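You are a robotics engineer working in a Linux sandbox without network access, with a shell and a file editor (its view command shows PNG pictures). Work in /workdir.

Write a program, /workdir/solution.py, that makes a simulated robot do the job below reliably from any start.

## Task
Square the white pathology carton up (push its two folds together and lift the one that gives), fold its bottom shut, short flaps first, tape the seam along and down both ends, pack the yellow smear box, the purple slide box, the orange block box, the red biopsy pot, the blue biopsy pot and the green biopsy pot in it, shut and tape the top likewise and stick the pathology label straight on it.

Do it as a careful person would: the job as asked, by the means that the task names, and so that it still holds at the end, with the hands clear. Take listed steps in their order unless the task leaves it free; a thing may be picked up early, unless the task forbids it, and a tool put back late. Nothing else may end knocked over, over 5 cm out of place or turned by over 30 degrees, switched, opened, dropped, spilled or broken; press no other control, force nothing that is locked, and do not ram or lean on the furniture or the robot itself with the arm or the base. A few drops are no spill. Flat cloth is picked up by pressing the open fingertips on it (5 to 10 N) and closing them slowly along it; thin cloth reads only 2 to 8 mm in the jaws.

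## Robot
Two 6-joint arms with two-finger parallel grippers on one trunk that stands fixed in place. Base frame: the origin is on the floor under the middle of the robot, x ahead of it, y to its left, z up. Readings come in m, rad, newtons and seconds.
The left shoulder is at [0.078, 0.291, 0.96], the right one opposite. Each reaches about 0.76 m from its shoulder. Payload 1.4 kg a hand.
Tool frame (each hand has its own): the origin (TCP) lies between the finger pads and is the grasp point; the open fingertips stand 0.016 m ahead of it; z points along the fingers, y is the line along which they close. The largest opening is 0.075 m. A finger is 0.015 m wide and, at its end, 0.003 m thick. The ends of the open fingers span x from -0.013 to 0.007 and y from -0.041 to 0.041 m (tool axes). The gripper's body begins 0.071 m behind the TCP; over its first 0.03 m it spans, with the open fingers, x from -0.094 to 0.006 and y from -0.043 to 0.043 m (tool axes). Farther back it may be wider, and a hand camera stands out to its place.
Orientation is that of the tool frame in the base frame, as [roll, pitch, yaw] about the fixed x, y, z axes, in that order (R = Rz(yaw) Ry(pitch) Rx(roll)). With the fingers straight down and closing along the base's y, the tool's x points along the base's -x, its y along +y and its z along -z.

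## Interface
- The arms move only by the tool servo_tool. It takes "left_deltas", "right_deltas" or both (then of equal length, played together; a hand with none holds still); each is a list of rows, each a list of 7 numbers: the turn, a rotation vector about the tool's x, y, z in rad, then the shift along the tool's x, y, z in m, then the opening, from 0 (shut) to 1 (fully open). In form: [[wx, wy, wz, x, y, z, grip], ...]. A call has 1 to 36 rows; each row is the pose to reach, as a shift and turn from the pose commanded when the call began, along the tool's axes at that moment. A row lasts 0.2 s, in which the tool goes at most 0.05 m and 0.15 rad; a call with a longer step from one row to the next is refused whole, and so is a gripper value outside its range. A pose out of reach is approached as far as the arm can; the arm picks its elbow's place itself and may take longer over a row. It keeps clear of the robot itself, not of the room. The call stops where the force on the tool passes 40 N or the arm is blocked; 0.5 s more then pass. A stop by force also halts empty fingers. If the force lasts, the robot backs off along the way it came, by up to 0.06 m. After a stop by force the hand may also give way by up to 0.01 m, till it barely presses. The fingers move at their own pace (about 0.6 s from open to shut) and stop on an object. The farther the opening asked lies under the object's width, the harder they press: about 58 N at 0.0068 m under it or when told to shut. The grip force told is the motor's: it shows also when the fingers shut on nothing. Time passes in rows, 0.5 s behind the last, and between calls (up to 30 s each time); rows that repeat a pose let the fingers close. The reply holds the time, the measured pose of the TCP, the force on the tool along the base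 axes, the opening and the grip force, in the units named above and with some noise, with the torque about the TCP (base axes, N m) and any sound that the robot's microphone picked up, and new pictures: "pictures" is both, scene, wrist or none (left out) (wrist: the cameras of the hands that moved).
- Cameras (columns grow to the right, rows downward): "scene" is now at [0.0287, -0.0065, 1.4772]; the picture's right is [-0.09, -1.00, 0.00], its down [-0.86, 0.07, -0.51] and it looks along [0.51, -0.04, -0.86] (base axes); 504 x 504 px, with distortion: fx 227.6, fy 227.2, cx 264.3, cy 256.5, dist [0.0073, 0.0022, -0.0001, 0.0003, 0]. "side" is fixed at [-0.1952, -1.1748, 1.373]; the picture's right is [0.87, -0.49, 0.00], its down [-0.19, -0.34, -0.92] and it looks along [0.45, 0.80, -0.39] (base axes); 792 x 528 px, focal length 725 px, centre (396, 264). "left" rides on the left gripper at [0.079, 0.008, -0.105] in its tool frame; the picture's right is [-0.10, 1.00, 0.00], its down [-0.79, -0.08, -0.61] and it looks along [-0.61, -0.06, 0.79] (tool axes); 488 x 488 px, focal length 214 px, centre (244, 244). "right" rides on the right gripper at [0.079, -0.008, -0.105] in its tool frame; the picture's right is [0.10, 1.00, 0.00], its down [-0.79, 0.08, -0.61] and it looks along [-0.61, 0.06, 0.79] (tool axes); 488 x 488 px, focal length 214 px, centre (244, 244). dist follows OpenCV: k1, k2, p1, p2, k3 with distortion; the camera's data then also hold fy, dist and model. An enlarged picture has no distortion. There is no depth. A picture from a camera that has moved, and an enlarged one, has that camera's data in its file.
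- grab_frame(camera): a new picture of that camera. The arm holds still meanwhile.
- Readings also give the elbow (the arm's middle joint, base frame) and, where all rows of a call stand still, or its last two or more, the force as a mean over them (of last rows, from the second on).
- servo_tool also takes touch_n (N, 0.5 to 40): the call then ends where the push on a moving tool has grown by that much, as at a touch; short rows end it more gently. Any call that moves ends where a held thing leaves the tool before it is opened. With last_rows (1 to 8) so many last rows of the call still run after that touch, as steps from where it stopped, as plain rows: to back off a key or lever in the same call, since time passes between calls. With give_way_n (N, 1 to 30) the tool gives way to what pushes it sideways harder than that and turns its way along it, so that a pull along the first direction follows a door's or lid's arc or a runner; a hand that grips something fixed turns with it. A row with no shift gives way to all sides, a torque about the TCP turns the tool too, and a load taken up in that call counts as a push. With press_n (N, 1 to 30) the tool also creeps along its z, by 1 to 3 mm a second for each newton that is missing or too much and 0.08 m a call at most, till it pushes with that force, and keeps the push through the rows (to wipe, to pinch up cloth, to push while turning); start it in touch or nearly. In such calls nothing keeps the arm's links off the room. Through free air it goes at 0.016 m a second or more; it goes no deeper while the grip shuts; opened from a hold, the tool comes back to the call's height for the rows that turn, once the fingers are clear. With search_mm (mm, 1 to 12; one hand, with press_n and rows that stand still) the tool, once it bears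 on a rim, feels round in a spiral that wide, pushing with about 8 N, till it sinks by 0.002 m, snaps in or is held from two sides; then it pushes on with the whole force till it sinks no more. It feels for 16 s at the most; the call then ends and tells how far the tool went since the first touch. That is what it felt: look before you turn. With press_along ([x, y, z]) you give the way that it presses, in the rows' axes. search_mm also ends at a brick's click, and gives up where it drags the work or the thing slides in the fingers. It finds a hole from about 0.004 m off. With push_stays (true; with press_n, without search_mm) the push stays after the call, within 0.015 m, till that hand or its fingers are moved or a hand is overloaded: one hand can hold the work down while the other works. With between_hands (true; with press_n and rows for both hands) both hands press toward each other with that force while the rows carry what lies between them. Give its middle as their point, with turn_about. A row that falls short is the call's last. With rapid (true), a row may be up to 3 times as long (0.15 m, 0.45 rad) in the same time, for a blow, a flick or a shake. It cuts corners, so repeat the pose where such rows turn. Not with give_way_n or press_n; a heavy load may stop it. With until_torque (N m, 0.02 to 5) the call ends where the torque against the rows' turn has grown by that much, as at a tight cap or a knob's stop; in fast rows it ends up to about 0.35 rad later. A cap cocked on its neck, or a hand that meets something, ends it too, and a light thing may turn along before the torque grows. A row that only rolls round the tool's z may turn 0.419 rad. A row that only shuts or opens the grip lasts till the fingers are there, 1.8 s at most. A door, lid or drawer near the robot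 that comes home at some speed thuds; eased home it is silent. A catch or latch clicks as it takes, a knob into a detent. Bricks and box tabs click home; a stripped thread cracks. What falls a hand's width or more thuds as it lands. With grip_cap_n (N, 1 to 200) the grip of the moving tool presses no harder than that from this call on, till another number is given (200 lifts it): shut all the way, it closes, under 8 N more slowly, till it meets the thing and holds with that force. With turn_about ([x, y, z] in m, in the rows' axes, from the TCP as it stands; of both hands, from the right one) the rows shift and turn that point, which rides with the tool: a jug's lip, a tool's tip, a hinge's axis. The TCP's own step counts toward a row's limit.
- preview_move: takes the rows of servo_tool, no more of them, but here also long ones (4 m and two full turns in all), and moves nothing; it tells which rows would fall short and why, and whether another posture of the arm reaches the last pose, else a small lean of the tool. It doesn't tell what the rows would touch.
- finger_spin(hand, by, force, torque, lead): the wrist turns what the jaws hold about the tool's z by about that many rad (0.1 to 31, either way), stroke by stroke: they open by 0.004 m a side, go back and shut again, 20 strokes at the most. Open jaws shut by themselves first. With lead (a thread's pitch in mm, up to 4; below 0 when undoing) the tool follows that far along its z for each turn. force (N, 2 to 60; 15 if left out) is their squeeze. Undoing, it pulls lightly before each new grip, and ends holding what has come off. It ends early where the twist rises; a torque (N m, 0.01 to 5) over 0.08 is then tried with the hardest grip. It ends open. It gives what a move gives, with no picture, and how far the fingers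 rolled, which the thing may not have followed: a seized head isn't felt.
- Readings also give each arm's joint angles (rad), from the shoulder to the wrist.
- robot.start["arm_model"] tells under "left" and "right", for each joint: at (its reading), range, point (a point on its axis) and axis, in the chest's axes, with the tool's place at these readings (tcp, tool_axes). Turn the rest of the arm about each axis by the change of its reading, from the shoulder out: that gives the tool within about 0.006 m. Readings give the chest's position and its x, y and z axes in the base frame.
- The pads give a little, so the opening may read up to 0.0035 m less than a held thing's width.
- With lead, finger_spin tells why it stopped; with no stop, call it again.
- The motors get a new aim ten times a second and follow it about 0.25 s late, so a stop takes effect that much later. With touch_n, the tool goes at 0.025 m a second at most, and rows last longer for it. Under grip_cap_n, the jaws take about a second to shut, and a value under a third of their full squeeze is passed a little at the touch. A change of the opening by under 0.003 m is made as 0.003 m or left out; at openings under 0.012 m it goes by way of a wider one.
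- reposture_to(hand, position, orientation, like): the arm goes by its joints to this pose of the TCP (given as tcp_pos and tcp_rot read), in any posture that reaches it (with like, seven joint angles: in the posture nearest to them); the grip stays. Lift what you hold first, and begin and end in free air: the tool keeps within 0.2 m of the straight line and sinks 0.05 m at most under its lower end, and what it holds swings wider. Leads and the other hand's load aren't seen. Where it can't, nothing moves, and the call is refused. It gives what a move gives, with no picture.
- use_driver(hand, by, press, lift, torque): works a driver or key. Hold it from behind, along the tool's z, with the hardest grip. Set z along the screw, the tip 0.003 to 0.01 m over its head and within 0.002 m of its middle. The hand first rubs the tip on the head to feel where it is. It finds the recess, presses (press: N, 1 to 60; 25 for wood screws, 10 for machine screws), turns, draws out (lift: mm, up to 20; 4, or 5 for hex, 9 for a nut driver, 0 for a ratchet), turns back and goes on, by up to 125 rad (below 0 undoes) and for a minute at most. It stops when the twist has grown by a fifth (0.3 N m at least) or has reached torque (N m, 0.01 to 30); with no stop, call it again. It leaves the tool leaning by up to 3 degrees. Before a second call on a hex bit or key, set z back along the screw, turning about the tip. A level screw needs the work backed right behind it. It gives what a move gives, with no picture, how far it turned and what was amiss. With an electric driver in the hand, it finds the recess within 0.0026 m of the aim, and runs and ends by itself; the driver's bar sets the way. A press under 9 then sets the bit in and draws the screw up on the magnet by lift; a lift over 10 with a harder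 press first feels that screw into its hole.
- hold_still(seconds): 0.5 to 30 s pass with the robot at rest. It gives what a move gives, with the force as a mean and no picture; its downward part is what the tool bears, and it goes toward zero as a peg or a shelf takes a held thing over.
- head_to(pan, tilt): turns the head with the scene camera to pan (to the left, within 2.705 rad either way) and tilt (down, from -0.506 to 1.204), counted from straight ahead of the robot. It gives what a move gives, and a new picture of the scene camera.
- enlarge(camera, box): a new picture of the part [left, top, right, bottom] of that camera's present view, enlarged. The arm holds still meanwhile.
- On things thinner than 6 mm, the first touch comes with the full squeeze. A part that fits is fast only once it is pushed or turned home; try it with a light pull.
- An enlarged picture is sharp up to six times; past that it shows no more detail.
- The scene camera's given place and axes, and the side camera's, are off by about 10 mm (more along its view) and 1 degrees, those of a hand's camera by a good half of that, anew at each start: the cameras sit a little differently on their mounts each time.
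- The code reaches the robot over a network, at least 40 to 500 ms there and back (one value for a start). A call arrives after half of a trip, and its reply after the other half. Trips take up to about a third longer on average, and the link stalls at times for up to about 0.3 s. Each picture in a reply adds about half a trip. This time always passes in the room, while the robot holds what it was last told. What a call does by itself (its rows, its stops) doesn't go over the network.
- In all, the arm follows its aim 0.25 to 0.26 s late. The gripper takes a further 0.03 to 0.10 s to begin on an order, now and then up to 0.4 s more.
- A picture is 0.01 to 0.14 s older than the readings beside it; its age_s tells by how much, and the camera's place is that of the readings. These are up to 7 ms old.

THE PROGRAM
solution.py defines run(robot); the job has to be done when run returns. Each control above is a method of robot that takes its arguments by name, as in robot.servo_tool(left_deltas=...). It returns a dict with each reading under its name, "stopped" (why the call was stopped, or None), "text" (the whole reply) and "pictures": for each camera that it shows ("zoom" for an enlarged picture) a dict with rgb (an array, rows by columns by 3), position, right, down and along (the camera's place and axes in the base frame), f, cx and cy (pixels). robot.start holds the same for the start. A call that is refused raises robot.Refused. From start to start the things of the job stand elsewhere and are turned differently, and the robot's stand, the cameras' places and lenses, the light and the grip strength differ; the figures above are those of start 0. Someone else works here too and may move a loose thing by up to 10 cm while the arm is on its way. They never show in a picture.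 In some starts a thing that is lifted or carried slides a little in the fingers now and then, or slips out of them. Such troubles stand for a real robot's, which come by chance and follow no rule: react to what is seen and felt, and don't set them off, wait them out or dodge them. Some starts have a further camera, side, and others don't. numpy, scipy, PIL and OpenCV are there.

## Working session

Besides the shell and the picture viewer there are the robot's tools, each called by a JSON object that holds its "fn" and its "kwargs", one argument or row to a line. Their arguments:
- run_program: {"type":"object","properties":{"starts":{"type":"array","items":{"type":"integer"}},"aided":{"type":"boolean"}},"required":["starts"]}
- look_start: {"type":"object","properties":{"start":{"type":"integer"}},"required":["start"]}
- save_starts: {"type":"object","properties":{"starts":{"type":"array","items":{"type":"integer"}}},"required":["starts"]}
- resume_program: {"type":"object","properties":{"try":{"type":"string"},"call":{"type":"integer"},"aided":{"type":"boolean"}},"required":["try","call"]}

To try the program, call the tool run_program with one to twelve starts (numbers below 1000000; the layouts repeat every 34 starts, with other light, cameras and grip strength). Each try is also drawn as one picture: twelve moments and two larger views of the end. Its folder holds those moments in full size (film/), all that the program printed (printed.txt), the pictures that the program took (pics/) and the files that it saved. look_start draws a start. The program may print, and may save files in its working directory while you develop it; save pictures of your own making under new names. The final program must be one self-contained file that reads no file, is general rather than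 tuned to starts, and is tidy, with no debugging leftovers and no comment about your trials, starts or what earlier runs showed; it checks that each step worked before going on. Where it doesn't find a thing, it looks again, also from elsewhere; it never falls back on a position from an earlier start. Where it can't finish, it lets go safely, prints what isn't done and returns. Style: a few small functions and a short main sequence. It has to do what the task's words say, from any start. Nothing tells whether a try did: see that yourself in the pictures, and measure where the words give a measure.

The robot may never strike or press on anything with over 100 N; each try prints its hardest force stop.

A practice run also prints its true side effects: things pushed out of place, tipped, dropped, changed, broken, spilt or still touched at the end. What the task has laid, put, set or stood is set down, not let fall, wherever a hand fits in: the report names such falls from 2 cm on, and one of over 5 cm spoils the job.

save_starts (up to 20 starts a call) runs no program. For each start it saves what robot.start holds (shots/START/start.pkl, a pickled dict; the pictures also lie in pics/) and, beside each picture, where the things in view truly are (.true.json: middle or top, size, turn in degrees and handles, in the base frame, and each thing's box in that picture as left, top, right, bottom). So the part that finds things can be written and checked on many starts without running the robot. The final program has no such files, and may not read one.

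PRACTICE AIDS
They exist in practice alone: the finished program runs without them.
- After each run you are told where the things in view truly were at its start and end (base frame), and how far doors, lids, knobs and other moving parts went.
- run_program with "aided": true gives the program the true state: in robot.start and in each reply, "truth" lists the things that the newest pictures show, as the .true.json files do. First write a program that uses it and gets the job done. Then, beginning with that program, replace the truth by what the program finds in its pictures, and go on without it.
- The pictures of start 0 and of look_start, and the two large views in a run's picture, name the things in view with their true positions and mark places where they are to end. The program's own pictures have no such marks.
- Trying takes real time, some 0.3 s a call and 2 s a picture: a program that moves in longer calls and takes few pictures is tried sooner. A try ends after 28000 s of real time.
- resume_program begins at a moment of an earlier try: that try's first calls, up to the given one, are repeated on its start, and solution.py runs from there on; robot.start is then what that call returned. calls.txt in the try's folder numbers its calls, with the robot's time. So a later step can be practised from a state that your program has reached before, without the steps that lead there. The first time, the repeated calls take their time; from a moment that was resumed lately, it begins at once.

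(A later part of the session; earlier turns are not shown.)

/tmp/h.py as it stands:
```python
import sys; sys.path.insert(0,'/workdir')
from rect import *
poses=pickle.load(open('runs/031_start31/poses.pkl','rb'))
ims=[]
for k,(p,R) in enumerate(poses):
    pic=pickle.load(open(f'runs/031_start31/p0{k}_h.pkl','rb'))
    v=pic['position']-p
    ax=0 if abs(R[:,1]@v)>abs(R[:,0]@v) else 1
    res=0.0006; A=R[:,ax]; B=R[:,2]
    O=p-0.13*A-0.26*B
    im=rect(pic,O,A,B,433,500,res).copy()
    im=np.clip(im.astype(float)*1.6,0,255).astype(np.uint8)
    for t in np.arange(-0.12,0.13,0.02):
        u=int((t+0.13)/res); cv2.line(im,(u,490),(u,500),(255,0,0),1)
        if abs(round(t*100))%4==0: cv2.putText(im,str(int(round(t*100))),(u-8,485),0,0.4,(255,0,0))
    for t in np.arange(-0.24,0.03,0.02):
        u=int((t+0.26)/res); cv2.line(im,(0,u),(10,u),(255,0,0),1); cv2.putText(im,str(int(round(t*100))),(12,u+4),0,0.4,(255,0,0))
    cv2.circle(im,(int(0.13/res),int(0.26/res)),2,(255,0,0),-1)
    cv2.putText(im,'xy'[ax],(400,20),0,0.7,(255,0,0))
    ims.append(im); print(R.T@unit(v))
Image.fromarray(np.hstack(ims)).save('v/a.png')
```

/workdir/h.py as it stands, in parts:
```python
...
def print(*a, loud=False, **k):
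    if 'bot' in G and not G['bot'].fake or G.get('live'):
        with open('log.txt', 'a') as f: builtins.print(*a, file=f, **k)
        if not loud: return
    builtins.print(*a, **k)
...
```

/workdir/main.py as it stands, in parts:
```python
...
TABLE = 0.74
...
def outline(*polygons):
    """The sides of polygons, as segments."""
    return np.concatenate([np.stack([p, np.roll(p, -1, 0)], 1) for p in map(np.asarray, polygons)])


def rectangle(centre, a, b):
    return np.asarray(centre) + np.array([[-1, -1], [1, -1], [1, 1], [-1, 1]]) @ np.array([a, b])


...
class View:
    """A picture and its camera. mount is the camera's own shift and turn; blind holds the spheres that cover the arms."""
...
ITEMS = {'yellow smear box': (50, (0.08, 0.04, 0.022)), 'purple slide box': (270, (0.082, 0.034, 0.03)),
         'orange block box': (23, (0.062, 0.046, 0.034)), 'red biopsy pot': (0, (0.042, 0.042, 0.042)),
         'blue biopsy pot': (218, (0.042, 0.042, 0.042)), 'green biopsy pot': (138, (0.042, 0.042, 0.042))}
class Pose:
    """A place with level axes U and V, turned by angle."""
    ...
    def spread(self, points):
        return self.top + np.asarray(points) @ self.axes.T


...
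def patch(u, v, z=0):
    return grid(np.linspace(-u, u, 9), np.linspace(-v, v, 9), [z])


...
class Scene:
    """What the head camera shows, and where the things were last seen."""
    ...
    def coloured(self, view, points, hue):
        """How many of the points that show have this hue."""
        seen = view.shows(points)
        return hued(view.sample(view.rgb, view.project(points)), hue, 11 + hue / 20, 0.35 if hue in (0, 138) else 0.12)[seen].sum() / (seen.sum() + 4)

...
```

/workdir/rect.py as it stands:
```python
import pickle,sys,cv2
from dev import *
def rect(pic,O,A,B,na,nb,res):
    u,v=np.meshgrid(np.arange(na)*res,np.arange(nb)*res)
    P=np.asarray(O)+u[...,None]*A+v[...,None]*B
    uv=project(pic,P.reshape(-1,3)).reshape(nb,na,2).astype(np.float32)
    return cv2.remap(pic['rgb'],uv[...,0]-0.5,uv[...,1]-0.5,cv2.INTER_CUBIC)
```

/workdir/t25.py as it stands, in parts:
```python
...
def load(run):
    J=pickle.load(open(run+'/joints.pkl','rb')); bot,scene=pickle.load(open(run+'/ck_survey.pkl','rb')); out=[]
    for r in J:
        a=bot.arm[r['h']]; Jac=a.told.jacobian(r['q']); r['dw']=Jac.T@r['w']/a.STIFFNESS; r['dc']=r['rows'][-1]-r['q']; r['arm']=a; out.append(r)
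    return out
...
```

```bash
cd /workdir && cat src/c_job.py
```

```text
# ---------------------------------------------------------------- the carton

TIP = np.array([-0.0035, 0, 0.016])
FOLDING, TAPING, LABELLING = Pose((0.425, 0), 20, 0), Pose((0.485, -0.025), 62, 0), Pose((0.49, 0), 10, 0)


def approach(bot, find, poses, close_up=lambda: None, known=None):
    """Bring hands to the poses (p, R, grip) that belong to a thing, and look again from there until it stays where it is."""
    thing, before = known or find(), None
    for _ in range(5):
        for h, pose in poses(thing).items():
            bot.travel(h, *pose[:3])
        if before is not None and thing.off(before) < 0.025:
            bot.settle(*poses(thing), tries=3)
            return thing
        before, thing = thing, close_up() or find()
    raise Trouble('a thing does not stay in its place')


def put_down(bot, h, p, R, grip):
    """Set what a hand holds down, with the tool at this pose, and let go of it."""
    arm = bot.arm[h]
    arm.tip = np.zeros(3)
    bot.travel(h, p + 0.035 * Z, R, speed=0.15)
    bot.settle(h)
    bot.go(h, p + 0.003 * Z, speed=0.05)
    arm.drop()
    bot.move({h: [(p,), (p, R)]}, rest=0)
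    bot.release(h, grip)
    bot.go(h, p + 0.06 * Z)


def withdraw(bot):
    """Lift what is held, stop pressing, let go, put the held things back (but for the label) and bring the hands aside."""
    for h, arm in sorted(bot.arm.items(), key=lambda item: -item[1].weight):
        arm.restart()
        if not arm.holds(arm.span):
            arm.drop()
        if not len(arm.cargo):
            bot.release(h, arm.grip or min(1, arm.width / 0.075 + 0.25))
        for step in [0.035 * Z] * 4 if arm.weight else [0.004 * Z - 0.02 * arm.R[:, 2]] * 3:
            with contextlib.suppress(NoWay):
                bot.go(h, arm.goal + step, speed=0.08, rest=0)
    bot.park()
    for h, arm in bot.arm.items():
        if arm.weight:
            put_down(bot, h, *arm.source, min(1, (arm.span + 0.025) / 0.075))
    bot.park()


def slide_flat(bot, scene):
    """Press on the flat carton with both hands and slide it to where they can get at its folds."""
    needs = np.vstack([patch(0.1, 0.16), grid([-0.03, 0.015], [0.198, -0.208], [0])])
    goal = scene.spot(Pose((0.42, 0), 5, TABLE), needs, 30, 16)

    def pressing(flat, share=0, z=None, force=0):
        swing, z = np.clip(goal.angle - flat.angle, -45, 45), z or 0.05 + 0.15 * sind(scene.gape)
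        start, line = (Pose(flat.top + t * (goal.top - flat.top), swing * (t - 0.5), TABLE) for t in (0, share))
        pitches = {s: np.interp(start.at(0, 0.1 * s, 0)[0], [0.3, 0.38, 0.52, 0.62], [3, 25, 25, 40]) for _, s in ENDS}
        return {h: (line.at(0, 0.1 * s, z), lean(line.U, -s * line.V, pitches[s], 20), 0, -force * Z) for h, s in ENDS}

    for _ in range(5):
        flat = scene.find_flat()
        if scene.gape > 20 or flat.off(goal) < 0.035 and np.diff(scene.lack(np.array([goal.values, flat.values]), needs)) < 0.006:
            return
        bot.use(TIP)
        flat = approach(bot, scene.find_flat, pressing, known=flat)
        beyond = 1 + 0.005 / flat.off(goal)
        bot.both([pressing(flat, 0, 0.009), pressing(flat, 0, 0.009, 6)], speed=0.04)
        bot.both([pressing(flat, share, 0.009, 6) for share in (0.3, 0.7, beyond)], speed=0.05)
        bot.both([pressing(flat, beyond, 0.009), pressing(flat, beyond)], speed=0.08)
        scene.expect_box(Pose(goal.top, flat.angle + np.clip(goal.angle - flat.angle, -45, 45), TABLE))


def swung(flat, a):
    """How far the right fold has moved when the carton is a degrees open."""
    return 0.15 * ((1 - cosd(a)) * flat.V + sind(a) * Z)


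def diagonal(a):
    return np.hypot(0.22 + 0.15 * cosd(a), 0.15 * sind(a))


def touch_folds(bot, scene, height):
    """Set the left fingertips on the table against one fold, and a right fingertip against the other, so high over the table."""
    left, right = bot.arm['left'], bot.arm['right']

    def at_folds(flat, z=0.05):
        frames = {tilt: turn(np.radians(tilt) * flat.U) @ lean(flat.U, flat.V, 20) for tilt in (-38, -32, -26, 16)}
        tilt = max((-38, -32, -26), key=lambda tilt: bot.leeway('left', [(flat.at(0, 0.197, 0.003), frames[tilt])], 0, ['carton']) - tilt / 2500)
        return {'left': (flat.at(0, 0.197, z + 0.003), frames[tilt], 0), 'right': (flat.at(0, -0.198, z) + swung(flat, scene.gape), frames[16], 1)}

    left.tip, right.tip = np.array([0.002, -0.003, 0.016]), np.array([0.002, -0.0375, 0.016])
    flat = approach(bot, scene.find_flat, at_folds)
    bot.both([at_folds(flat, 0.02)])
    bot.settle()
    bot.move({h: [pose, (None, None, None, -3 * Z)] for h, pose in at_folds(flat, 0).items()}, speed=0.03)
    pl, pr = np.r_[left.goal[:2], left.at[2]], np.r_[right.goal[:2], right.at[2] + height]
    for inward in (0.001, 0.005, 0.01, 0.016):
        bot.go('right', pr + inward * flat.V, push=NO_PUSH, speed=0.02)
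        for _ in range(2):
            if abs(right.at[2] - pr[2]) > 0.001:
                bot.settle('right', within=0, tries=1)
    bot.go('left', pl - 0.012 * flat.V, speed=0.015)
    bot.move({'left': [(None, None, None, -4 * flat.V - 2 * Z)], 'right': [(None, None, None, 4 * flat.V)]}, speed=0.03)
    dev('say', 'touch', np.linalg.norm(right.at - left.at), right.at[2] - pr[2], left.at[2], pr[2], np.degrees(np.arcsin(left.R[:, 2] @ flat.V)), flat.values, scene.gape)
    return flat


def lift_fold(bot, flat, gape, most):
    """Push the two folds together and lift the right one, with less force as the carton gives. Tells where that fold lay."""
    left, right = bot.arm['left'], bot.arm['right']
    start, excess = right.at - swung(flat, gape), np.linalg.norm(right.at - left.at) - diagonal(gape)
    most = min(most, 0.15 / right.softness(flat.V))
    steps = [(gape + min(0.7 * force, 11), force) for force in np.linspace(8, most, 6)] + [(a, most) for a in (16, 22, 29, 37, 46, 55) if a > gape + 12]

    def gives(a, force):
        p = start + swung(flat, a) - 0.012 * Z * np.clip(a / 45 - 0.2, 0, 1)
        push = force * unit(np.r_[right.at[:2], p[2]] - left.at)
        bot.move({'left': [(None, None, None, push * [1, 1, 0] - 3 * Z)], 'right': [(p, None, None, -push)]}, speed=0.04)
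        slip = diagonal(a) + excess - np.linalg.norm(right.at - left.at) - 0.0007 * (force - 4)
        dev('gape', a, force, slip, right.at - start)
        return -0.02 < slip < 0.018

    if abs(excess) < 0.016 and all(gives(a, min(force, 5.6 / sind(a))) for a, force in steps):
        return start
    bot.move({'left': [(None, None, None, -2 * flat.V - 2 * Z)], 'right': [(None, None, None, 2 * flat.V)]})
    bot.move({'left': [(left.at, None, None, NO_PUSH)], 'right': [(start + swung(flat, gape + 4), None, None, flat.V)]}, speed=0.06)
    bot.move({'left': [(left.goal + 0.01 * flat.V,)], 'right': [(right.goal - 0.02 * flat.V, None, None, NO_PUSH)]}, speed=0.06)
    raise Trouble('the carton does not open')


def square_up(bot, scene):
    """Open the carton and fold it past square, as it springs back."""
    def fold(a, along, down):
        return start + swung(flat, a) - 0.012 * Z, None, None, along * flat.V - down * Z

    slide_flat(bot, scene)
    height, force = ((0.0075, 22), (0.006, 26), (0.009, 26))[bot.tries % 3]
    flat = touch_folds(bot, scene, height)
    scene.pried = True
    start = lift_fold(bot, flat, scene.gape, force)
    angles = [a for a in range(60, 96, 5) if a > scene.gape + 10]
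    bot.move({'left': [(None, None, None, -2 * flat.V - 3 * Z)], 'right': [fold(a, max(2, 10 - a / 10), (a - 47) / 6) for a in angles]}, speed=0.06)
    bot.go('right', *fold(98, 0.5, 10))
    dev('square')
    bot.move({'left': [(None, None, None, NO_PUSH), (bot.arm['left'].goal + 0.03 * flat.V + 0.04 * Z,)]})
    scene.expect_box(flat.moved(0, 0.075).raised(LYING))
    try:
        bot.park('left')
        bot.move({'right': [fold(a, 0, 10) for a in range(100, 121, 5)]}, speed=0.06)
        bot.move({'right': [fold(a, 0, 8) for a in range(125, 141, 5)]}, speed=0.06, rest=30)
        dev('overfolded')
        bot.move({'right': [fold(a, 0, 2) for a in range(140, 84, -5)]}, speed=0.08)
        bot.move({'right': [(fold(a, 0, 0)[0] + way, None, None, NO_PUSH) for a, way in ((85, 0.005 * Z), (75, 0.012 * Z), (85, 0.05 * (Z - flat.V)))]}, speed=0.05)
        bot.park()
        dev('left')
        scene.find_box()
        if abs(scene.skew) > 12:
            raise Trouble('the carton springs back')
    except Trouble:
        scene.gape = 70
        scene.expect_box(flat)
        raise


def overturn(bot, scene, move, goal):
    """Make a move that is to leave the carton at the goal with its open end showing, and see which way up it is then."""
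    before = scene.box, scene.flaps
    try:
        move()
    except Trouble as trouble:
        dev('retry', trouble)
        withdraw(bot)
    scene.expect_box(goal)
    bot.park()
    if not scene.shows_box(goal, np.zeros(4)):
        scene.shows_box(*before)
        raise Trouble('the carton has not turned over')


def stand_up(bot, scene, rim):
    """Pinch the upper flap at the lying carton's near end, and stand the carton with that end up."""
    box = scene.spot(FOLDING.raised(rim), swing=15)

    def way(tube, side, pitch, skew, steep):
        def across(U, pitch):
            return frame(sind(pitch) * U - cosd(pitch) * Z, side * np.cross(Z, U))

        def tilted(a, up):
            tall = rim - TABLE + 0.068
            p = box.at(0.153 * cosd(a) - tall * sind(a) - 0.0765, 0, TABLE - rim + tall * cosd(a) + 0.153 * sind(a) + up)
            return p, across(box.U, np.interp(a, [0, 20], [40, 38] if steep else [25, 30]))

        R = across(tube.U, pitch)
        p = tube.at(-0.0505, 0, 0) - 0.056 * R[:, 2]
        low, inward = p - 0.044 * cosd(pitch) * Z, 0.4 * side * max(-side * p[1], 0) * np.array([0, 1, 0])
        poses = [(low - 0.04 * tube.U, R), (low, R), (p, R), (p + 0.11 * Z + inward, R), tilted(20, 0.03), tilted(20, -0.002)]
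        return [(p, R @ turn([0, np.radians(skew), 0])) for p, R in poses + [tilted(a, -0.005) for a in (15, 8, 0)]]

    def carry():
        holds = [(h, side, pitch, skew, steep) for pitch in (55, 62, 68, 50) for steep in (0, 1) for skew in (0, 20, -20) for h, side in ENDS[::-1]]
        merits = [min(0.008, bot.leeway(h, way(scene.box, *hold), 1, ['carton'])) - k / 5000 for k, (h, *hold) in enumerate(holds)]
        h, *hold = holds[np.argmax(merits)]
        dev('stand', h, hold, max(merits))
        if max(merits) < -0.5:
            raise NoWay('the carton is out of reach')
        arm = bot.arm[h]
        poses = way(approach(bot, scene.find_box, lambda tube: {h: (*way(tube, *hold)[0], 1)}, known=scene.box), *hold)
        bot.move({h: poses[1:3]}, speed=0.06)
        bot.go(h, grip=0, rest=7, grip_cap_n=20)
        bot.move({h: poses[3:5]}, speed=0.12)
        dev('carried')
        bot.move({h: poses[5:6]}, speed=0.04)
        bot.release(h, 0.4)
        bot.move({h: poses[6:]}, speed=0.06)
        bot.go(h, arm.goal - 0.06 * arm.R[:, 2], grip=0.6)

    bot.use(np.zeros(3))
    scene.find_box()
    overturn(bot, scene, carry, box)


def on_flap(hinge, inward, R, a, force, grip=0, radius=0.057):
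    """The fingertip's waypoint for pressing a flap to a degrees from upright."""
    along, out = sind(a) * inward + cosd(a) * Z, sind(a) * Z - cosd(a) * inward
    gap = 0.002 + 0.0095 * abs(R[:, 0] @ out) + 0.003 * abs(R[:, 1] @ out)
    return hinge + radius * along + gap * out, R, grip, -force * out


def plough(bot, scene, h, side):
    """Push a short flap in, with the other hand behind the carton."""
    other = HANDS[h == 'left']

    def ready(box):
        n = -side * box.V
        R = lean(-n, box.U, 53, 15) if other == 'left' else lean(-n, box.U, np.interp(box.top[2], [UPRIGHT, UPTURNED], [22, 35]), 20) @ yawed(180)
        return {other: (box.at(0, -0.149 * side, -0.04), R, 1),
                h: (box.at(0.012, 0.1865 * side, 0.035), lean(n, box.U, 2.5 * side - 7.5, 25), 0)}

    bot.use(TIP)
    box = approach(bot, scene.find_box, ready)
    U, n, R = box.U, -side * box.V, bot.arm[h].R
    hinge, stop = box.at(0.012, 0.1115 * side, 0), box.at(0, -0.119 * side, -0.04)
    bot.go(other, stop, speed=0.1)
    bot.settle()
    way = [(hinge - 0.045 * n + 0.033 * Z,), (hinge - 0.015 * n + 0.033 * Z, R, 0, 2.5 * n - 3 * Z), (hinge + 0.02 * n + 0.033 * Z,)]
    way += [on_flap(hinge, n, R, 60, 4.5)] + [on_flap(hinge, n, lean(n, U, 0, 20), a, 4.5) for a in (75, 90)]
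    bot.move({h: way, other: [(stop, None, 1, -f * n) for f in (0, 2, 2, 1.5, 0.5, 0)]}, speed=0.04)
    dev('ploughed')
    bot.move({h: [on_flap(hinge, n, lean(n, U, 0, 20), a, 0) for a in (70, 50)] + [(hinge + 0.11 * Z - 0.03 * n, lean(n, U, 20, 30))],
              other: [(stop,), (stop,), (stop + 0.04 * n + 0.03 * Z,)]}, speed=0.1)
    scene.expect_flap(LEFT if side > 0 else RIGHT, 45)


def fold_short_flaps(bot, scene):
    """Plough each short flap in, then fold both far past square, as they spring back."""
    def pressed(box, a, force, up=0):
        pitch = np.interp(a, [110, 135, 160], [38, 32, 19])
        return {h: on_flap(box.at(0.012, 0.1115 * s, up), -s * box.V, lean(-s * box.V, box.U, pitch, 17), a, force, radius=0.06) for h, s in ENDS}

    shift_box(bot, scene, FOLDING, 0.05, 15)
    for (h, side), flap in zip(ENDS[::-1], (RIGHT, LEFT)):
        if scene.flaps[flap] < 25:
            plough(bot, scene, h, side)
    bot.use(TIP)
    box = approach(bot, scene.find_box, lambda box: pressed(box, 30, 0, 0.03))
    bot.both([pressed(box, 45, 0), pressed(box, 70, 4)] + [pressed(box, a, a / 24) for a in (90, 105, 120, 135)], speed=0.05, rest=2)
    dev('overfolded')
    bot.both([pressed(box, a, 0) for a in (110, 90, 75)] + [pressed(box, 75, 0, 0.085)], speed=0.1)
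    for flap in (LEFT, RIGHT):
        scene.expect_flap(flap, 85)
    bot.park()
    scene.find_box(LEFT, RIGHT)
    if min(scene.flaps[[LEFT, RIGHT]]) < 65:
        raise Trouble('the short flaps do not stay down')


def pinched(box, side, a, back=0, down=0):
    """The left hand's waypoint for holding a long flap by its left end, folded to a degrees."""
    along = cosd(a) * Z - side * sind(a) * box.U
    R = turn(np.radians(10) * (a / 84) ** 3 * box.U) @ frame(-cosd(20) * box.V - sind(20) * along, -along)
    return box.at(0.0765 * side, 0.086, 0) + 0.045 * along - back * R[:, 2], R, None, -down * Z


def pinch(bot, scene, h, pose):
    """Close a hand's fingertips on a flap; pose gives the waypoint for a carton and a distance back along the fingers."""
    bot.arm[h].tip = TIP
    box = approach(bot, scene.find_box, lambda box: {h: (*pose(box, 0.06)[:2], 0.5)})
    bot.move({h: [pose(box, 0)]}, speed=0.08)
    bot.go(h, grip=0, rest=6, grip_cap_n=30)
    return box


def let_go(bot, h):
    arm = bot.arm[h]
    bot.release(h, 0.4)
    bot.go(h, arm.goal - 0.06 * arm.R[:, 2])


def shift_box(bot, scene, place, within=0.025, swing=0, avoid=()):
    """Slide the carton to a place: by a long flap, in as many pinches as the hands need, or between the hands once it is taped."""
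    def held(box, end, side, pitch, back=0):
        a = max(scene.flaps[FAR if side > 0 else NEAR], 0)
        along, out = cosd(a) * Z - side * sind(a) * box.U, end * box.V
        R = frame(-cosd(pitch) * out - sind(pitch) * along, sind(pitch) * out - cosd(pitch) * along)
        return box.at(0.0765 * side, 0.045 * end, 0) + 0.048 * along - back * R[:, 2], R

    def path(box):
        return [Pose(values, values[2], box.top[2]) for values in np.linspace(box.values, goal.values, 7)]

    def merit(h, *hold):
        poses = [held(scene.box, *hold, 0.06)] + [held(box, *hold) for box in path(scene.box)]
        count = next((k for k, pose in enumerate(poses) if bot.leeway(h, [pose], 0.5, ['carton']) < 0.002), len(poses))
        return count - 1 if count < len(poses) or bot.arm[h].reaches(held(goal, *hold, 0.06)) else count - 1.5

    goal = scene.spot(place.raised(scene.box.top[2]), swing=swing, avoid=avoid)
    for _ in range(5):
        if scene.find_box(FAR, NEAR).off(goal) < within:
            return
        if scene.taped:
            slide_clasped(bot, scene, goal)
            continue
        bot.park()
        bot.use(TIP)
        ways = [(h, end, side * end, pitch) for pitch in (48, 33, 65, 85) for side in (1, -1) for h, end in ENDS]
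        count, _, (h, *hold) = max((merit(*way), -k, way) for k, way in enumerate(ways))
        dev('way', count, h, hold)
        if count < 2:
            break
        stops = path(pinch(bot, scene, h, lambda box, back: held(box, *hold, back)))[1:int(count)]
        bot.move({h: [held(box, *hold) for box in stops]}, speed=0.06, spin=0.35)
        scene.expect_box(stops[-1], 0, scene.flaps)
        let_go(bot, h)
    raise Trouble('the carton cannot be slid to its place')


def press_short_flaps(bot, box):
    """Press both short flaps down with the open right fingers, which go in beyond the middle to miss the near flap's edge."""
    arm = bot.arm['right']
    arm.tip = TIP
    bot.travel('right', box.at(-0.012, 0, 0.1), lean(box.U, box.V, 36), 1)
    bot.go('right', box.at(0.02, 0, 0.035))
    bot.settle('right')
    bot.move({'right': [(box.at(0.02, 0, -0.018),), (box.at(-0.012, 0, -0.018),)]}, speed=0.05)
    dev('peek', 'pressed', box.top, 0.4)
    if arm.at[2] > box.top[2] + 0.004:
        raise Trouble('the short flaps do not go down')


def fold_long_flap(bot, scene, side):
    """Fold a long flap with a pinch; for the first, the right fingers keep the short flaps out of its way."""
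    flap = FAR if side > 0 else NEAR
    start, first = max(scene.flaps[flap], 0), max(scene.flaps[[FAR, NEAR]]) < 20
    bot.park('right')
    box = pinch(bot, scene, 'left', lambda box, back: pinched(box, side, start, back))
    if first:
        press_short_flaps(bot, box)
    with contextlib.suppress(Stopped):
        bot.move({'left': [pinched(box, side, a, 0, 4) for a in np.linspace(start, 45, 4)[1:]]}, speed=0.05, spin=0.4)
    if first:
        bot.move({'right': [(box.at(-0.015, 0, 0.1),), (box.at(-0.06, -0.06, 0.13),)]})
    with contextlib.suppress(Stopped):
        bot.move({'left': [pinched(box, side, a, 0, 6) for a in (60, 72, 84)]}, spin=0.4, rest=40)
    dev('84')
    bot.move({'left': [pinched(box, side, a) for a in (65, 45)]}, spin=0.4)
    let_go(bot, 'left')
    scene.expect_flap(flap, 43)


def fold_long_flaps(bot, scene):
    shift_box(bot, scene, TAPING)
    for side, flap in ((1, FAR), (-1, NEAR)):
        if scene.flaps[flap] < 35:
            fold_long_flap(bot, scene, side)
    bot.park()
    scene.find_box(FAR, NEAR)
    if min(scene.flaps[[FAR, NEAR]]) < 35:
        raise Trouble('the long flaps do not stay down')


def hold_shut(bot, scene):
    """Press both long flaps shut with the open left fingers, one on each."""
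    arm = bot.arm['left']

    def over(box, z, grip=1, force=0, share=1):
        middle = 0.038 * (sind(scene.flaps[NEAR]) - sind(scene.flaps[FAR]))
        return box.at(share * middle, 0.06, z), lean(-box.V, box.U, 38), grip, -force * Z

    arm.tip = TIP
    for _ in range(3):
        box = approach(bot, lambda: scene.find_box(FAR, NEAR), lambda box: {'left': over(box, 0.08)})
        bot.move({'left': [over(box, 0.066)]}, speed=0.04)
        bot.settle('left', within=0.001)
        bot.move({'left': [over(box, 0.04), over(box, 0.025, 0.9, 6, 0.5), over(box, 0.01, 0.7, 18, 0)]}, speed=0.04, rest=3)
        scene.expect_box(box, 0, SHUT)
        dev('held')
        box = scene.find_box(FAR, NEAR)
        if min(scene.flaps[[FAR, NEAR]]) > 75:
            return box
        bot.move({'left': [(None, None, None, NO_PUSH), (arm.goal + 0.1 * Z,)]}, speed=0.06)
        scene.expect_box(box, 0, [43, 88] * 2)
    raise Trouble('the long flaps do not shut')


def clasped(p, angle, share=0, gap=0, force=5):
    """Waypoints for a finger pad of each hand on the carton's two ends; share is how far the hands have turned for carrying it."""
    U, V, _ = yawed(angle).T
    pitches, tilt = 15 + (1 - share) * np.array([25, 42]), 28 + 4 * share
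    return {h: (p + s * (0.113 + gap) * V, frame(cosd(tilt) * (sind(a) * U - cosd(a) * Z) - s * sind(tilt) * V, -cosd(a) * U - sind(a) * Z),
                1, -s * force * V) for (h, s), a in zip(ENDS, pitches)}


def clasp_place(bot, box):
    """The middle between the hands on the shut carton; it lies farther from the edge when they have slipped off before."""
    return box.moved(0.004 * min(bot.tries, 2) - 0.057, 0, -0.015)


def clasp(bot, scene):
    """Take the shut carton between the hands by the near top corners of its ends. Gives the middle between them."""
    bot.park()
    for h, s in ENDS:
        bot.arm[h].tip = np.array([-0.003, s * 0.0375, 0.016])
    box = approach(bot, scene.find_box, lambda box: clasped(box.at(-0.075, 0, -0.002), box.angle, 0, 0.018))
    grip = clasp_place(bot, box)
    bot.both([clasped(grip.top, box.angle, 0, 0.012, 0)], speed=0.06)
    bot.settle()
    carry_clasped(bot, [clasped(grip.top, box.angle, 0, -0.003, 0), clasped(grip.top, box.angle)], 0.03)
    dev('squeezed')
    return grip


def carry_clasped(bot, steps, speed=0.05):
    bot.both(steps, speed=speed)
    dev('say', 'clasp', np.linalg.norm(bot.arm['left'].at - bot.arm['right'].at))
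    if np.linalg.norm(bot.arm['left'].at - bot.arm['right'].at) < 0.2:
        raise Trouble('the carton is not between the hands')


def unclasp(bot, p, angle, share):
    bot.both([clasped(p + up * Z, angle, share * part, gap, 0) for up, part, gap in ((0, 1, 0), (0, 1, 0.02), (0.05, 0.5, 0.03))], speed=0.08)


def tip_over(bot, scene):
    """Lift the carton by its near side, and let it down on its far side."""
    tube = scene.spot(Pose((0.4865, 0), 8, LYING), patch(0.15, 0.113))
    edge, width = tube.moved(-0.1265, 0).raised(TABLE), 0.0765 + (tube.top - clasp_place(bot, tube).top) @ tube.U

    def corner(a):
        return edge.at(0.162 * sind(a) - width * cosd(a), 0, 0.162 * cosd(a) + width * sind(a))

    def carry():
        grip = clasp(bot, scene)
        lift = [clasped(np.r_[(grip.top + (corner(54) - grip.top) * t)[:2], corner(min(54 * t, 40))[2] + 0.012],
                        grip.angle + (edge.angle - grip.angle) * t, t) for t in np.linspace(0, 1, 7)[1:]]
        carry_clasped(bot, lift[:2])
        carry_clasped(bot, lift[2:])
        dev('hanging')
        bot.both([clasped(corner(a), edge.angle, 1) for a in range(54, 91, 9)], speed=0.05)
        dev('tipped')
        unclasp(bot, corner(90), edge.angle, 1)

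    overturn(bot, scene, carry, tube)
    scene.taped = False


def slide_clasped(bot, scene, box):
    grip, goal = clasp(bot, scene), clasp_place(bot, box)
    carry_clasped(bot, [clasped(np.r_[values[:2], goal.top[2]], values[2]) for values in np.linspace(grip.values, goal.values, 6)[1:]])
    dev('turned')
    scene.expect_box(box, 0, SHUT)
    unclasp(bot, goal.top, goal.angle, 0)
    bot.park()


def turn_box(bot, scene):
    """Slide the shut carton round to where the right hand can lay the label along it, clear of the tape gun's own place."""
    shift_box(bot, scene, LABELLING, 0.035, avoid=gun_blocks(scene.home).values())
```

```bash
cd /workdir && cat src/e_pack.py src/y_job.py src/z_main.py; cat t42.py; cat go.sh merge.sh
```

```text
# ---------------------------------------------------------------- the contents

PAD = np.array([-0.005, 0, 0.004])
# For each thing: its place in the carton (u, v), the hand's pitch and tilt there, and how far ahead of its middle it is held.
BERTHS = {'yellow smear box': (0.034, -0.025, 11, 13, 0.029), 'purple slide box': (-0.034, -0.025, 11, -13, 0.029),
          'orange block box': (0.032, -0.074, 38, 13, 0), 'red biopsy pot': (-0.033, -0.072, 37, -12, 0),
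          'blue biopsy pot': (0.033, -0.071, 36, 12, 0), 'green biopsy pot': (-0.033, -0.071, 36, -12, 0)}


def item_grasp(bot, item, name):
    """The left hand's pose and opening on a thing, with room round the hand and as near as can be to the pitch that it will have
    in the carton. A hand that has to tilt far to reach a box takes it in the middle."""
    (length, width, _), (*_, pitch, _, ahead) = ITEMS[name][1], BERTHS[name]
    angles, tilts = (np.arange(0, 360, 20), [0]) if length == width else ([0, 180], [-24, -15, -6, 0, 6, 15, 24])
    ways = grid(angles, np.unique(np.minimum(np.array([-20, -10, 0, 10, 20, 27, 34]), 57 - pitch)), tilts)
    costs = (ways[:, 1] ** 2 + 3 * ways[:, 2] ** 2) / 30000 + 0.03 * (np.abs(ways[:, 2]) > 6)
    best = -0.2, None
    for (angle, more, tilt), cost in zip(ways[costs.argsort()], np.sort(costs)):
        way = Pose(item.top, angle + item.angle * (length > width), item.top[2])
        p, R = way.at(ahead * (abs(tilt) <= 6), 0, -0.004), lean(way.U, way.V, pitch + more, tilt)
        if 0.015 - cost > best[0]:
            best = max(best, (bot.leeway('left', [(p, R), (p + 0.06 * Z, R)], (width + 0.016) / 0.075, [name]) - cost, p, R), key=lambda grasp: grasp[0])
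    if best[1] is None:
        raise Trouble(f'the {name} is out of reach')
    dev('more', name, best)
    room = bot.clearance('left', bot.arm['left'].posture(*best[1:]), (width + 0.022) / 0.075, ('table', name))
    return *best[1:], (width + np.clip(0.011 + room, 0.011, 0.022)) / 0.075


def grip_item(bot, scene, name):
    def over(item):
        p, R, grip = item_grasp(bot, item, name)
        return {'left': (p + 0.05 * Z, R, grip)}

    arm = bot.arm['left']
    arm.tip = PAD
    item = approach(bot, lambda: scene.find_item(name), over, lambda: scene.item_close_up(name), scene.items[name])
    bot.go('left', arm.goal - 0.05 * Z, speed=0.05)
    dev('say', 'down', (arm.at - arm.goal) * 1000, arm.grip * 75)
    if arm.at[2] > arm.goal[2] + 0.012:
        raise Trouble(f'the fingers do not get down beside the {name}')
    bot.settle('left')
    bot.go('left', grip=0, rest=7, grip_cap_n=10)
    dev('peek', 'gripped', arm.at, 0.3)
    return item


def swivel_item(bot, scene, name, item):
    """Turn the gripped box where it lies, until its length points more to the arm's base."""
    arm = bot.arm['left']
    swing = np.clip(wrap(bearing(item.top - arm.chain.points[0]) - item.angle, 180), -30, 30)
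    scene.expect_item(name, Pose(scene.items[name].top, item.angle + swing, scene.items[name].top[2]))
    bot.go('left', arm.goal + 0.002 * Z, yawed(swing) @ arm.R, spin=0.3)
    bot.release('left', (ITEMS[name][1][1] + 0.016) / 0.075)
    bot.go('left', arm.goal + 0.06 * Z, speed=0.08)


def take_item(bot, scene, name):
    arm, size = bot.arm['left'], ITEMS[name][1]
    item = grip_item(bot, scene, name)
    for _ in range(2):
        if abs(arm.R[2, 1]) > sind(10):
            swivel_item(bot, scene, name, item)
            item = grip_item(bot, scene, name)
    corners = item.spread(grid(*[[0.012 - s / 2, s / 2 - 0.012] for s in size[:2]], [0.012 - size[2]]))
    arm.take(0.4, NO_PUSH, np.column_stack([(corners - arm.p) @ arm.R, [0.013] * 4]))
    bot.things.pop(name, None)
    if arm.holds(size[1]):
        bot.go('left', arm.goal + 0.06 * Z, speed=0.05)
    if not arm.holds(size[1]):
        raise Trouble(f'the {name} is not in the hand')


def put_item(bot, scene, name):
    """Lower the held thing down the middle of the carton, lean it toward its place, above its neighbours, and set it down."""
    arm, (_, width, height), (u, v, pitch, tilt, long) = bot.arm['left'], ITEMS[name][1], BERTHS[name]
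    low = (height - 0.004) * cosd(tilt) + width / 2 * sind(abs(tilt))

    def way_down(box):
        middle = [(0, -0.052, 0.1, 33, 0), (0.6 * u, -0.04, 0.056, 27, 0.7 * tilt)] if long else \
            [(0, v, 0.11, pitch + 6, 0), (0.9 * u, v, 0.09, pitch + 6, tilt), (u, v, low + 0.012, pitch + 1, tilt)]
        steps = [(0, -0.065, 0.24, 38, 0), (0, -0.065, 0.15, 38, 0), *middle, (u, v, low, pitch, tilt)]
        return [(box.at(u, v, z - 0.096), lean(-box.V, box.U, pitch, tilt), None) for u, v, z, pitch, tilt in steps]

    way = way_down(approach(bot, scene.find_box, lambda box: {'left': way_down(box)[0]}, scene.box_close_up))
    for part in (way[1:3], *([pose] for pose in way[3:-1])):
        bot.move({'left': part}, speed=0.07, spin=0.4)
        bot.settle('left', within=0.003, tries=1)
    bot.move({'left': way[-1:]}, speed=0.04, spin=0.3)
    dev('peek', 'low', arm.at, 0.3, 'left')
    if not arm.holds(width):
        raise Trouble(f'the {name} has slipped out of the hand')
    arm.drop()
    bot.release('left', (width + 0.009) / 0.075)
    bot.move({'left': [(arm.goal - 0.02 * arm.R[:, 2],), way[2], *way[1::-1]]}, speed=0.1)


def lies_inside(bot, scene, name):
    """Look down into the carton for a thing; one of nearly the tape's colour has to show more plainly."""
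    box, arm = scene.find_box(), bot.arm['left']
    arm.tip = PAD
    poses = [(box.at(0, 0.035 + 0.003 * pitch, 0.115), lean(-box.V, box.U, pitch)) for pitch in (0, 8, 16, 24)]
    bot.travel('left', *next((pose for pose in poses if arm.reaches(pose)), poses[-1]), 1)
    view, floor = scene.hand_view('left'), box.spread(grid(np.linspace(-0.069, 0.069, 47), np.linspace(-0.108, 0.108, 73), [-0.085, -0.065]))
    count = hued(view.sample(view.rgb, view.project(floor[view.shows(floor)])), ITEMS[name][0], 11, 0.4).sum()
    dev('inside', view, floor, count)
    return count > (130 if abs(ITEMS[name][0] - TAPE_HUE) < 12 else 9)


def pack(bot, scene, name):
    bot.park('right')
    if not (bot.tries and lies_inside(bot, scene, name)):
        take_item(bot, scene, name)
        put_item(bot, scene, name)
        if not lies_inside(bot, scene, name):
            raise Trouble(f'the {name} is not in the carton')


def swap_ends(bot, scene):
    """The hand reaches only the middle and one end of the carton's floor, so the carton is turned until its ends change places."""
    shift_box(bot, scene, FOLDING.moved(0.02, 0, 0, 85), 0.05)
    scene.expect_box(scene.box.moved(0, 0, 0, -180))


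# ---------------------------------------------------------------- the job

def survey(bot, scene):
    bot.park()
    scene.calibrate()
    scene.survey()


def calibrate(bot, scene, h):
    scene.calibrate_hand(h)


TRIES = 8
MISHAPS = Trouble, ValueError, IndexError, cv2.error
CONTENTS = [(pack, name) for name in ITEMS]
JOB = {'finding the things': [(survey,), (calibrate, 'left'), (calibrate, 'right')],
       'squaring the carton up': [(square_up,), (stand_up, UPTURNED)],
       'shutting and taping the bottom': [(fold_short_flaps,), (turn_gun,), (fold_long_flaps,), (tape,)],
       'packing': [(tip_over,), (stand_up, UPRIGHT), *CONTENTS[:4], (swap_ends,), (shift_box, FOLDING.moved(0, 0, 0, -8)), *CONTENTS[4:]],
       'shutting and taping the top': [(fold_short_flaps,), (fold_long_flaps,), (tape,), (turn_box,), (return_gun,)],
       'labelling': [(stick_label,), (rub_label,)]}


def persist(bot, scene, step, *details):
    """Do a step; when it does not work, withdraw and begin it again."""
    for attempt in range(TRIES):
        bot.tries = attempt
        try:
            return step(bot, scene, *details)
        except MISHAPS as trouble:
            dev('retry', trouble)
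            with contextlib.suppress(*MISHAPS):
                withdraw(bot)
            if attempt == TRIES - 1:
                raise


def run(robot):
    bot = Bot(robot)
    scene = Scene(bot)
    for k, steps in enumerate(JOB.values()):
        try:
            for step in steps:
                persist(bot, scene, *step)
        except MISHAPS as trouble:
            print(f'Stopped: {trouble}. Not done:', ', '.join(list(JOB)[k:]))
            return
    print('Done.')


NAMES = 'survey calL calR square stand shorts gunturn longs tape tipover stand2 yellow purple orange red swap shift blue green shorts2 longs2 tape2 turn gunback stick rub'.split()
STEPS = [(name, lambda bot, scene, step=step: persist(bot, scene, *step)) for name, step in zip(NAMES, sum(JOB.values(), []))]
import sys,glob,pickle,os
from h import *
short = {k.split()[0]: k for k in ITEMS}
rows=[]
for f in sorted(glob.glob('runs/1[01]?_start*/p0[012]?_fit_*.pkl')):
    k = f.split('_fit_')[1][:-4]
    if k not in short: continue
    x = pickle.load(open(f,'rb')); pic=x['pic']
    if x['stage']!='survey': continue
    name = short[k]; hue,size = ITEMS[name]; t = x['truth'].get(name); v=x['values']
    if t is None or np.linalg.norm(np.array(t['centre'][:2])-v[:2])>0.01: continue
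    view = View(dict(pic, rgb=pic['rgb']*x['gains']['scene']), x['mount']['scene'], x['blind'])
    pts = Pose(v,v[2],TABLE+0.004+size[2]).spread(0.45*patch(*size[:2]))
    rgb = view.sample(view.rgb, view.project(pts)); hsv = cv2.cvtColor(rgb[None]/255, cv2.COLOR_RGB2HSV)[0]
    top = hsv[np.argsort(-hsv[:,1])[:25]]
    rows.append((Scene.coloured(None, view, pts, hue), f[5:17], k, view.shows(pts).sum(), np.median(top,0), x['gains']['scene']))
seen=set()
for r in sorted(rows, key=lambda r:r[0]):
    if (r[1],r[2]) in seen: continue
    seen.add((r[1],r[2]))
    if len(seen)<22: print(round(r[0],2), *r[1:])
for k in short:
    H = np.array([r[4] for r in rows if r[2]==k]); H[:,0]=wrap(H[:,0]-ITEMS[short[k]][0]); print(k, len(H), H.min(0), H.max(0))
#!/bin/bash
# go.sh "runs/N stage"|"" until "talk,stages" [start|all]: build, configure the dev stub, dry run; ONLY=a,b picks the steps
cd /workdir; ./build.sh; export OMP_NUM_THREADS=1 OPENBLAS_NUM_THREADS=1
printf "import sys; sys.path.insert(0,'/workdir')\nfrom h import staged\ndef run(robot): staged(robot)\n" > solution.py
python - "$1" "$2" "$3" "$ONLY" <<'Q'
import sys,json; json.dump({'from':sys.argv[1],'until':sys.argv[2],'talk':sys.argv[3].split(','),'only':[s for s in sys.argv[4].split(',') if s]},open('/workdir/conf.json','w'))
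Q
[ "$4" = none ] || python h.py $4 2>&1 | tail -${TAIL:-36} | cut -c1-${CUT:-220}
#!/bin/bash
# writes the self-contained solution.py from src/
cd /workdir; cat src/[a-y]_*.py | grep -v -E '^\s*dev\(' > solution.py; python -m pyflakes solution.py 2>/dev/null; python -c "import solution"; wc -l solution.py
```

```bash
cd /workdir && cat > t43.py <<'E'
import sys,glob,pickle,os
from h import *
short = {k.split()[0]: k for k in ITEMS}
rows=[]
for f in sorted(glob.glob('runs/1[01]?_start*/p*_fit_*.pkl')):
    k = f.split('_fit_')[1][:-4]
    if k not in short: continue
    x = pickle.load(open(f,'rb')); pic=x['pic']
    name = short[k]; hue,size = ITEMS[name]; t = x['truth'].get(name); v=x['values']
    ok = t is not None and np.linalg.norm(np.array(t['centre'][:2])-v[:2])<0.01
    view = View(dict(pic, rgb=pic['rgb']*x['gains']['scene']), x['mount']['scene'], x['blind'])
    P = Pose(v,v[2],TABLE+0.004+size[2])
    top = Scene.coloured(None, view, P.spread(0.45*patch(*size[:2])), hue)
    low = Scene.coloured(None, view, P.spread(patch(0.45*size[0],0.45*size[1],-size[2])), hue)
    mid = Scene.coloured(None, view, P.spread(patch(0.45*size[0],0.45*size[1],-0.8*size[2])), hue)
    ring = outline(rectangle(-size[2]/2*Z,(size[0]/2,0,0),(0,size[1]/2,0)))
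    side = max(Scene.coloured(None, view, P.spread(np.linspace(a,b,40)), hue) for a,b in ring)
    rows.append((ok, k, f[5:22], x['stage'], top, low, mid, side))
pickle.dump(rows,open('/tmp/t43.pkl','wb'))
for k in short:
    R=[r for r in rows if r[1]==k and r[0]]
    A=np.array([r[4:] for r in R]); print(k,len(R),'min',A.min(0).round(2),'min of max(top,x)',np.maximum(A[:,:1],A).min(0).round(2))
print('wrong')
for r in rows:
    if not r[0]: print(r[1:4], np.round(r[4:],2))
E
python t43.py 2>&1 | tail -70
```

```text
yellow 107 min [0.   0.38 0.28 0.75] min of max(top,x) [0.   0.38 0.28 0.75]
purple 92 min [0.28 0.44 0.41 0.61] min of max(top,x) [0.28 0.44 0.41 0.61]
orange 113 min [0.   0.12 0.3  0.55] min of max(top,x) [0.   0.51 0.39 0.57]
red 76 min [0.78 0.2  0.32 0.66] min of max(top,x) [0.78 0.78 0.78 0.78]
blue 76 min [0.82 0.25 0.39 0.43] min of max(top,x) [0.82 0.82 0.82 0.82]
green 80 min [0.   0.18 0.2  0.09] min of max(top,x) [0.   0.24 0.2  0.09]
wrong
('purple', '105_start26/p005_', 'survey') [0.11 0.29 0.21 0.23]
('purple', '105_start26/p006_', 'survey') [0.35 0.55 0.51 0.82]
('purple', '106_start26/p004_', 'survey') [0.32 0.55 0.51 0.82]
('purple', '106_start26/p005_', 'survey') [0.13 0.28 0.21 0.23]
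('orange', '107_start0/p095_f', 'pack') [0. 0. 0. 0.]
('purple', '107_start26/p004_', 'survey') [0.34 0.55 0.49 0.8 ]
('red', '109_start2/p122_f', 'red') [0. 0. 0. 0.]
('purple', '109_start26/p004_', 'survey') [0.32 0.58 0.49 0.82]
('purple', '109_start26/p005_', 'survey') [0.11 0.29 0.21 0.23]
('purple', '109_start26/p006_', 'survey') [0.35 0.54 0.49 0.82]
('yellow', '109_start28/p113_', 'yellow') [0.47 0.3  0.33 0.83]
('yellow', '109_start28/p125_', 'yellow') [0.27 0.15 0.19 0.73]
('yellow', '109_start28/p127_', 'yellow') [0.01 0.   0.   0.03]
('green', '110_start62/p149_', 'green') [0. 0. 0. 0.]
('green', '110_start62/p154_', 'green') [0. 0. 0. 0.]
('green', '110_start62/p159_', 'green') [0. 0. 0. 0.]
('green', '110_start62/p164_', 'green') [0. 0. 0. 0.]
('green', '110_start62/p169_', 'green') [0. 0. 0. 0.]
('orange', '111_start74/p116_', 'orange') [0. 0. 0. 0.]
('orange', '111_start74/p117_', 'orange') [0. 0. 0. 0.]
('green', '111_start87/p149_', 'green') [0. 0. 0. 0.]
('green', '111_start87/p150_', 'green') [0. 0. 0. 0.]
('green', '111_start87/p151_', 'green') [0.34 0.04 0.11 0.52]
('green', '111_start87/p152_', 'green') [0.33 0.   0.01 0.52]
('green', '111_start87/p153_', 'green') [0.01 0.01 0.02 0.  ]
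('green', '111_start87/p157_', 'green') [0. 0. 0. 0.]
('green', '111_start87/p158_', 'green') [0. 0. 0. 0.]
('green', '111_start87/p159_', 'green') [0.38 0.04 0.12 0.52]
('green', '111_start87/p160_', 'green') [0.32 0.04 0.11 0.52]
('green', '111_start87/p161_', 'green') [0.41 0.01 0.08 0.52]
('green', '111_start87/p165_', 'green') [0. 0. 0. 0.]
('green', '111_start87/p166_', 'green') [0. 0. 0. 0.]
('green', '111_start87/p167_', 'green') [0.35 0.05 0.11 0.52]
('green', '111_start87/p168_', 'green') [0.33 0.   0.   0.5 ]
('green', '111_start87/p169_', 'green') [0.42 0.12 0.21 0.39]
('green', '111_start87/p173_', 'green') [0. 0. 0. 0.]
('green', '111_start87/p174_', 'green') [0. 0. 0. 0.]
('green', '111_start87/p175_', 'green') [0.39 0.04 0.11 0.5 ]
('green', '111_start87/p176_', 'green') [0.34 0.01 0.09 0.52]
('green', '111_start87/p177_', 'green') [0.05 0.   0.04 0.14]
('green', '111_start87/p181_', 'green') [0. 0. 0. 0.]
('green', '111_start87/p182_', 'green') [0. 0. 0. 0.]
('green', '111_start87/p183_', 'green') [0.33 0.   0.05 0.55]
('green', '111_start87/p184_', 'green') [0.39 0.05 0.13 0.5 ]
('green', '111_start87/p185_', 'green') [0.15 0.09 0.12 0.18]
('purple', '111_start93/p004_', 'survey') [0.4  0.58 0.55 0.68]
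('yellow', '112_start110/p005', 'survey') [0.11 0.15 0.12 0.11]
('yellow', '112_start110/p022', 'survey') [0.11 0.15 0.11 0.11]
('yellow', '112_start110/p039', 'survey') [0.11 0.15 0.11 0.11]
('yellow', '112_start110/p056', 'survey') [0.11 0.16 0.12 0.11]
```

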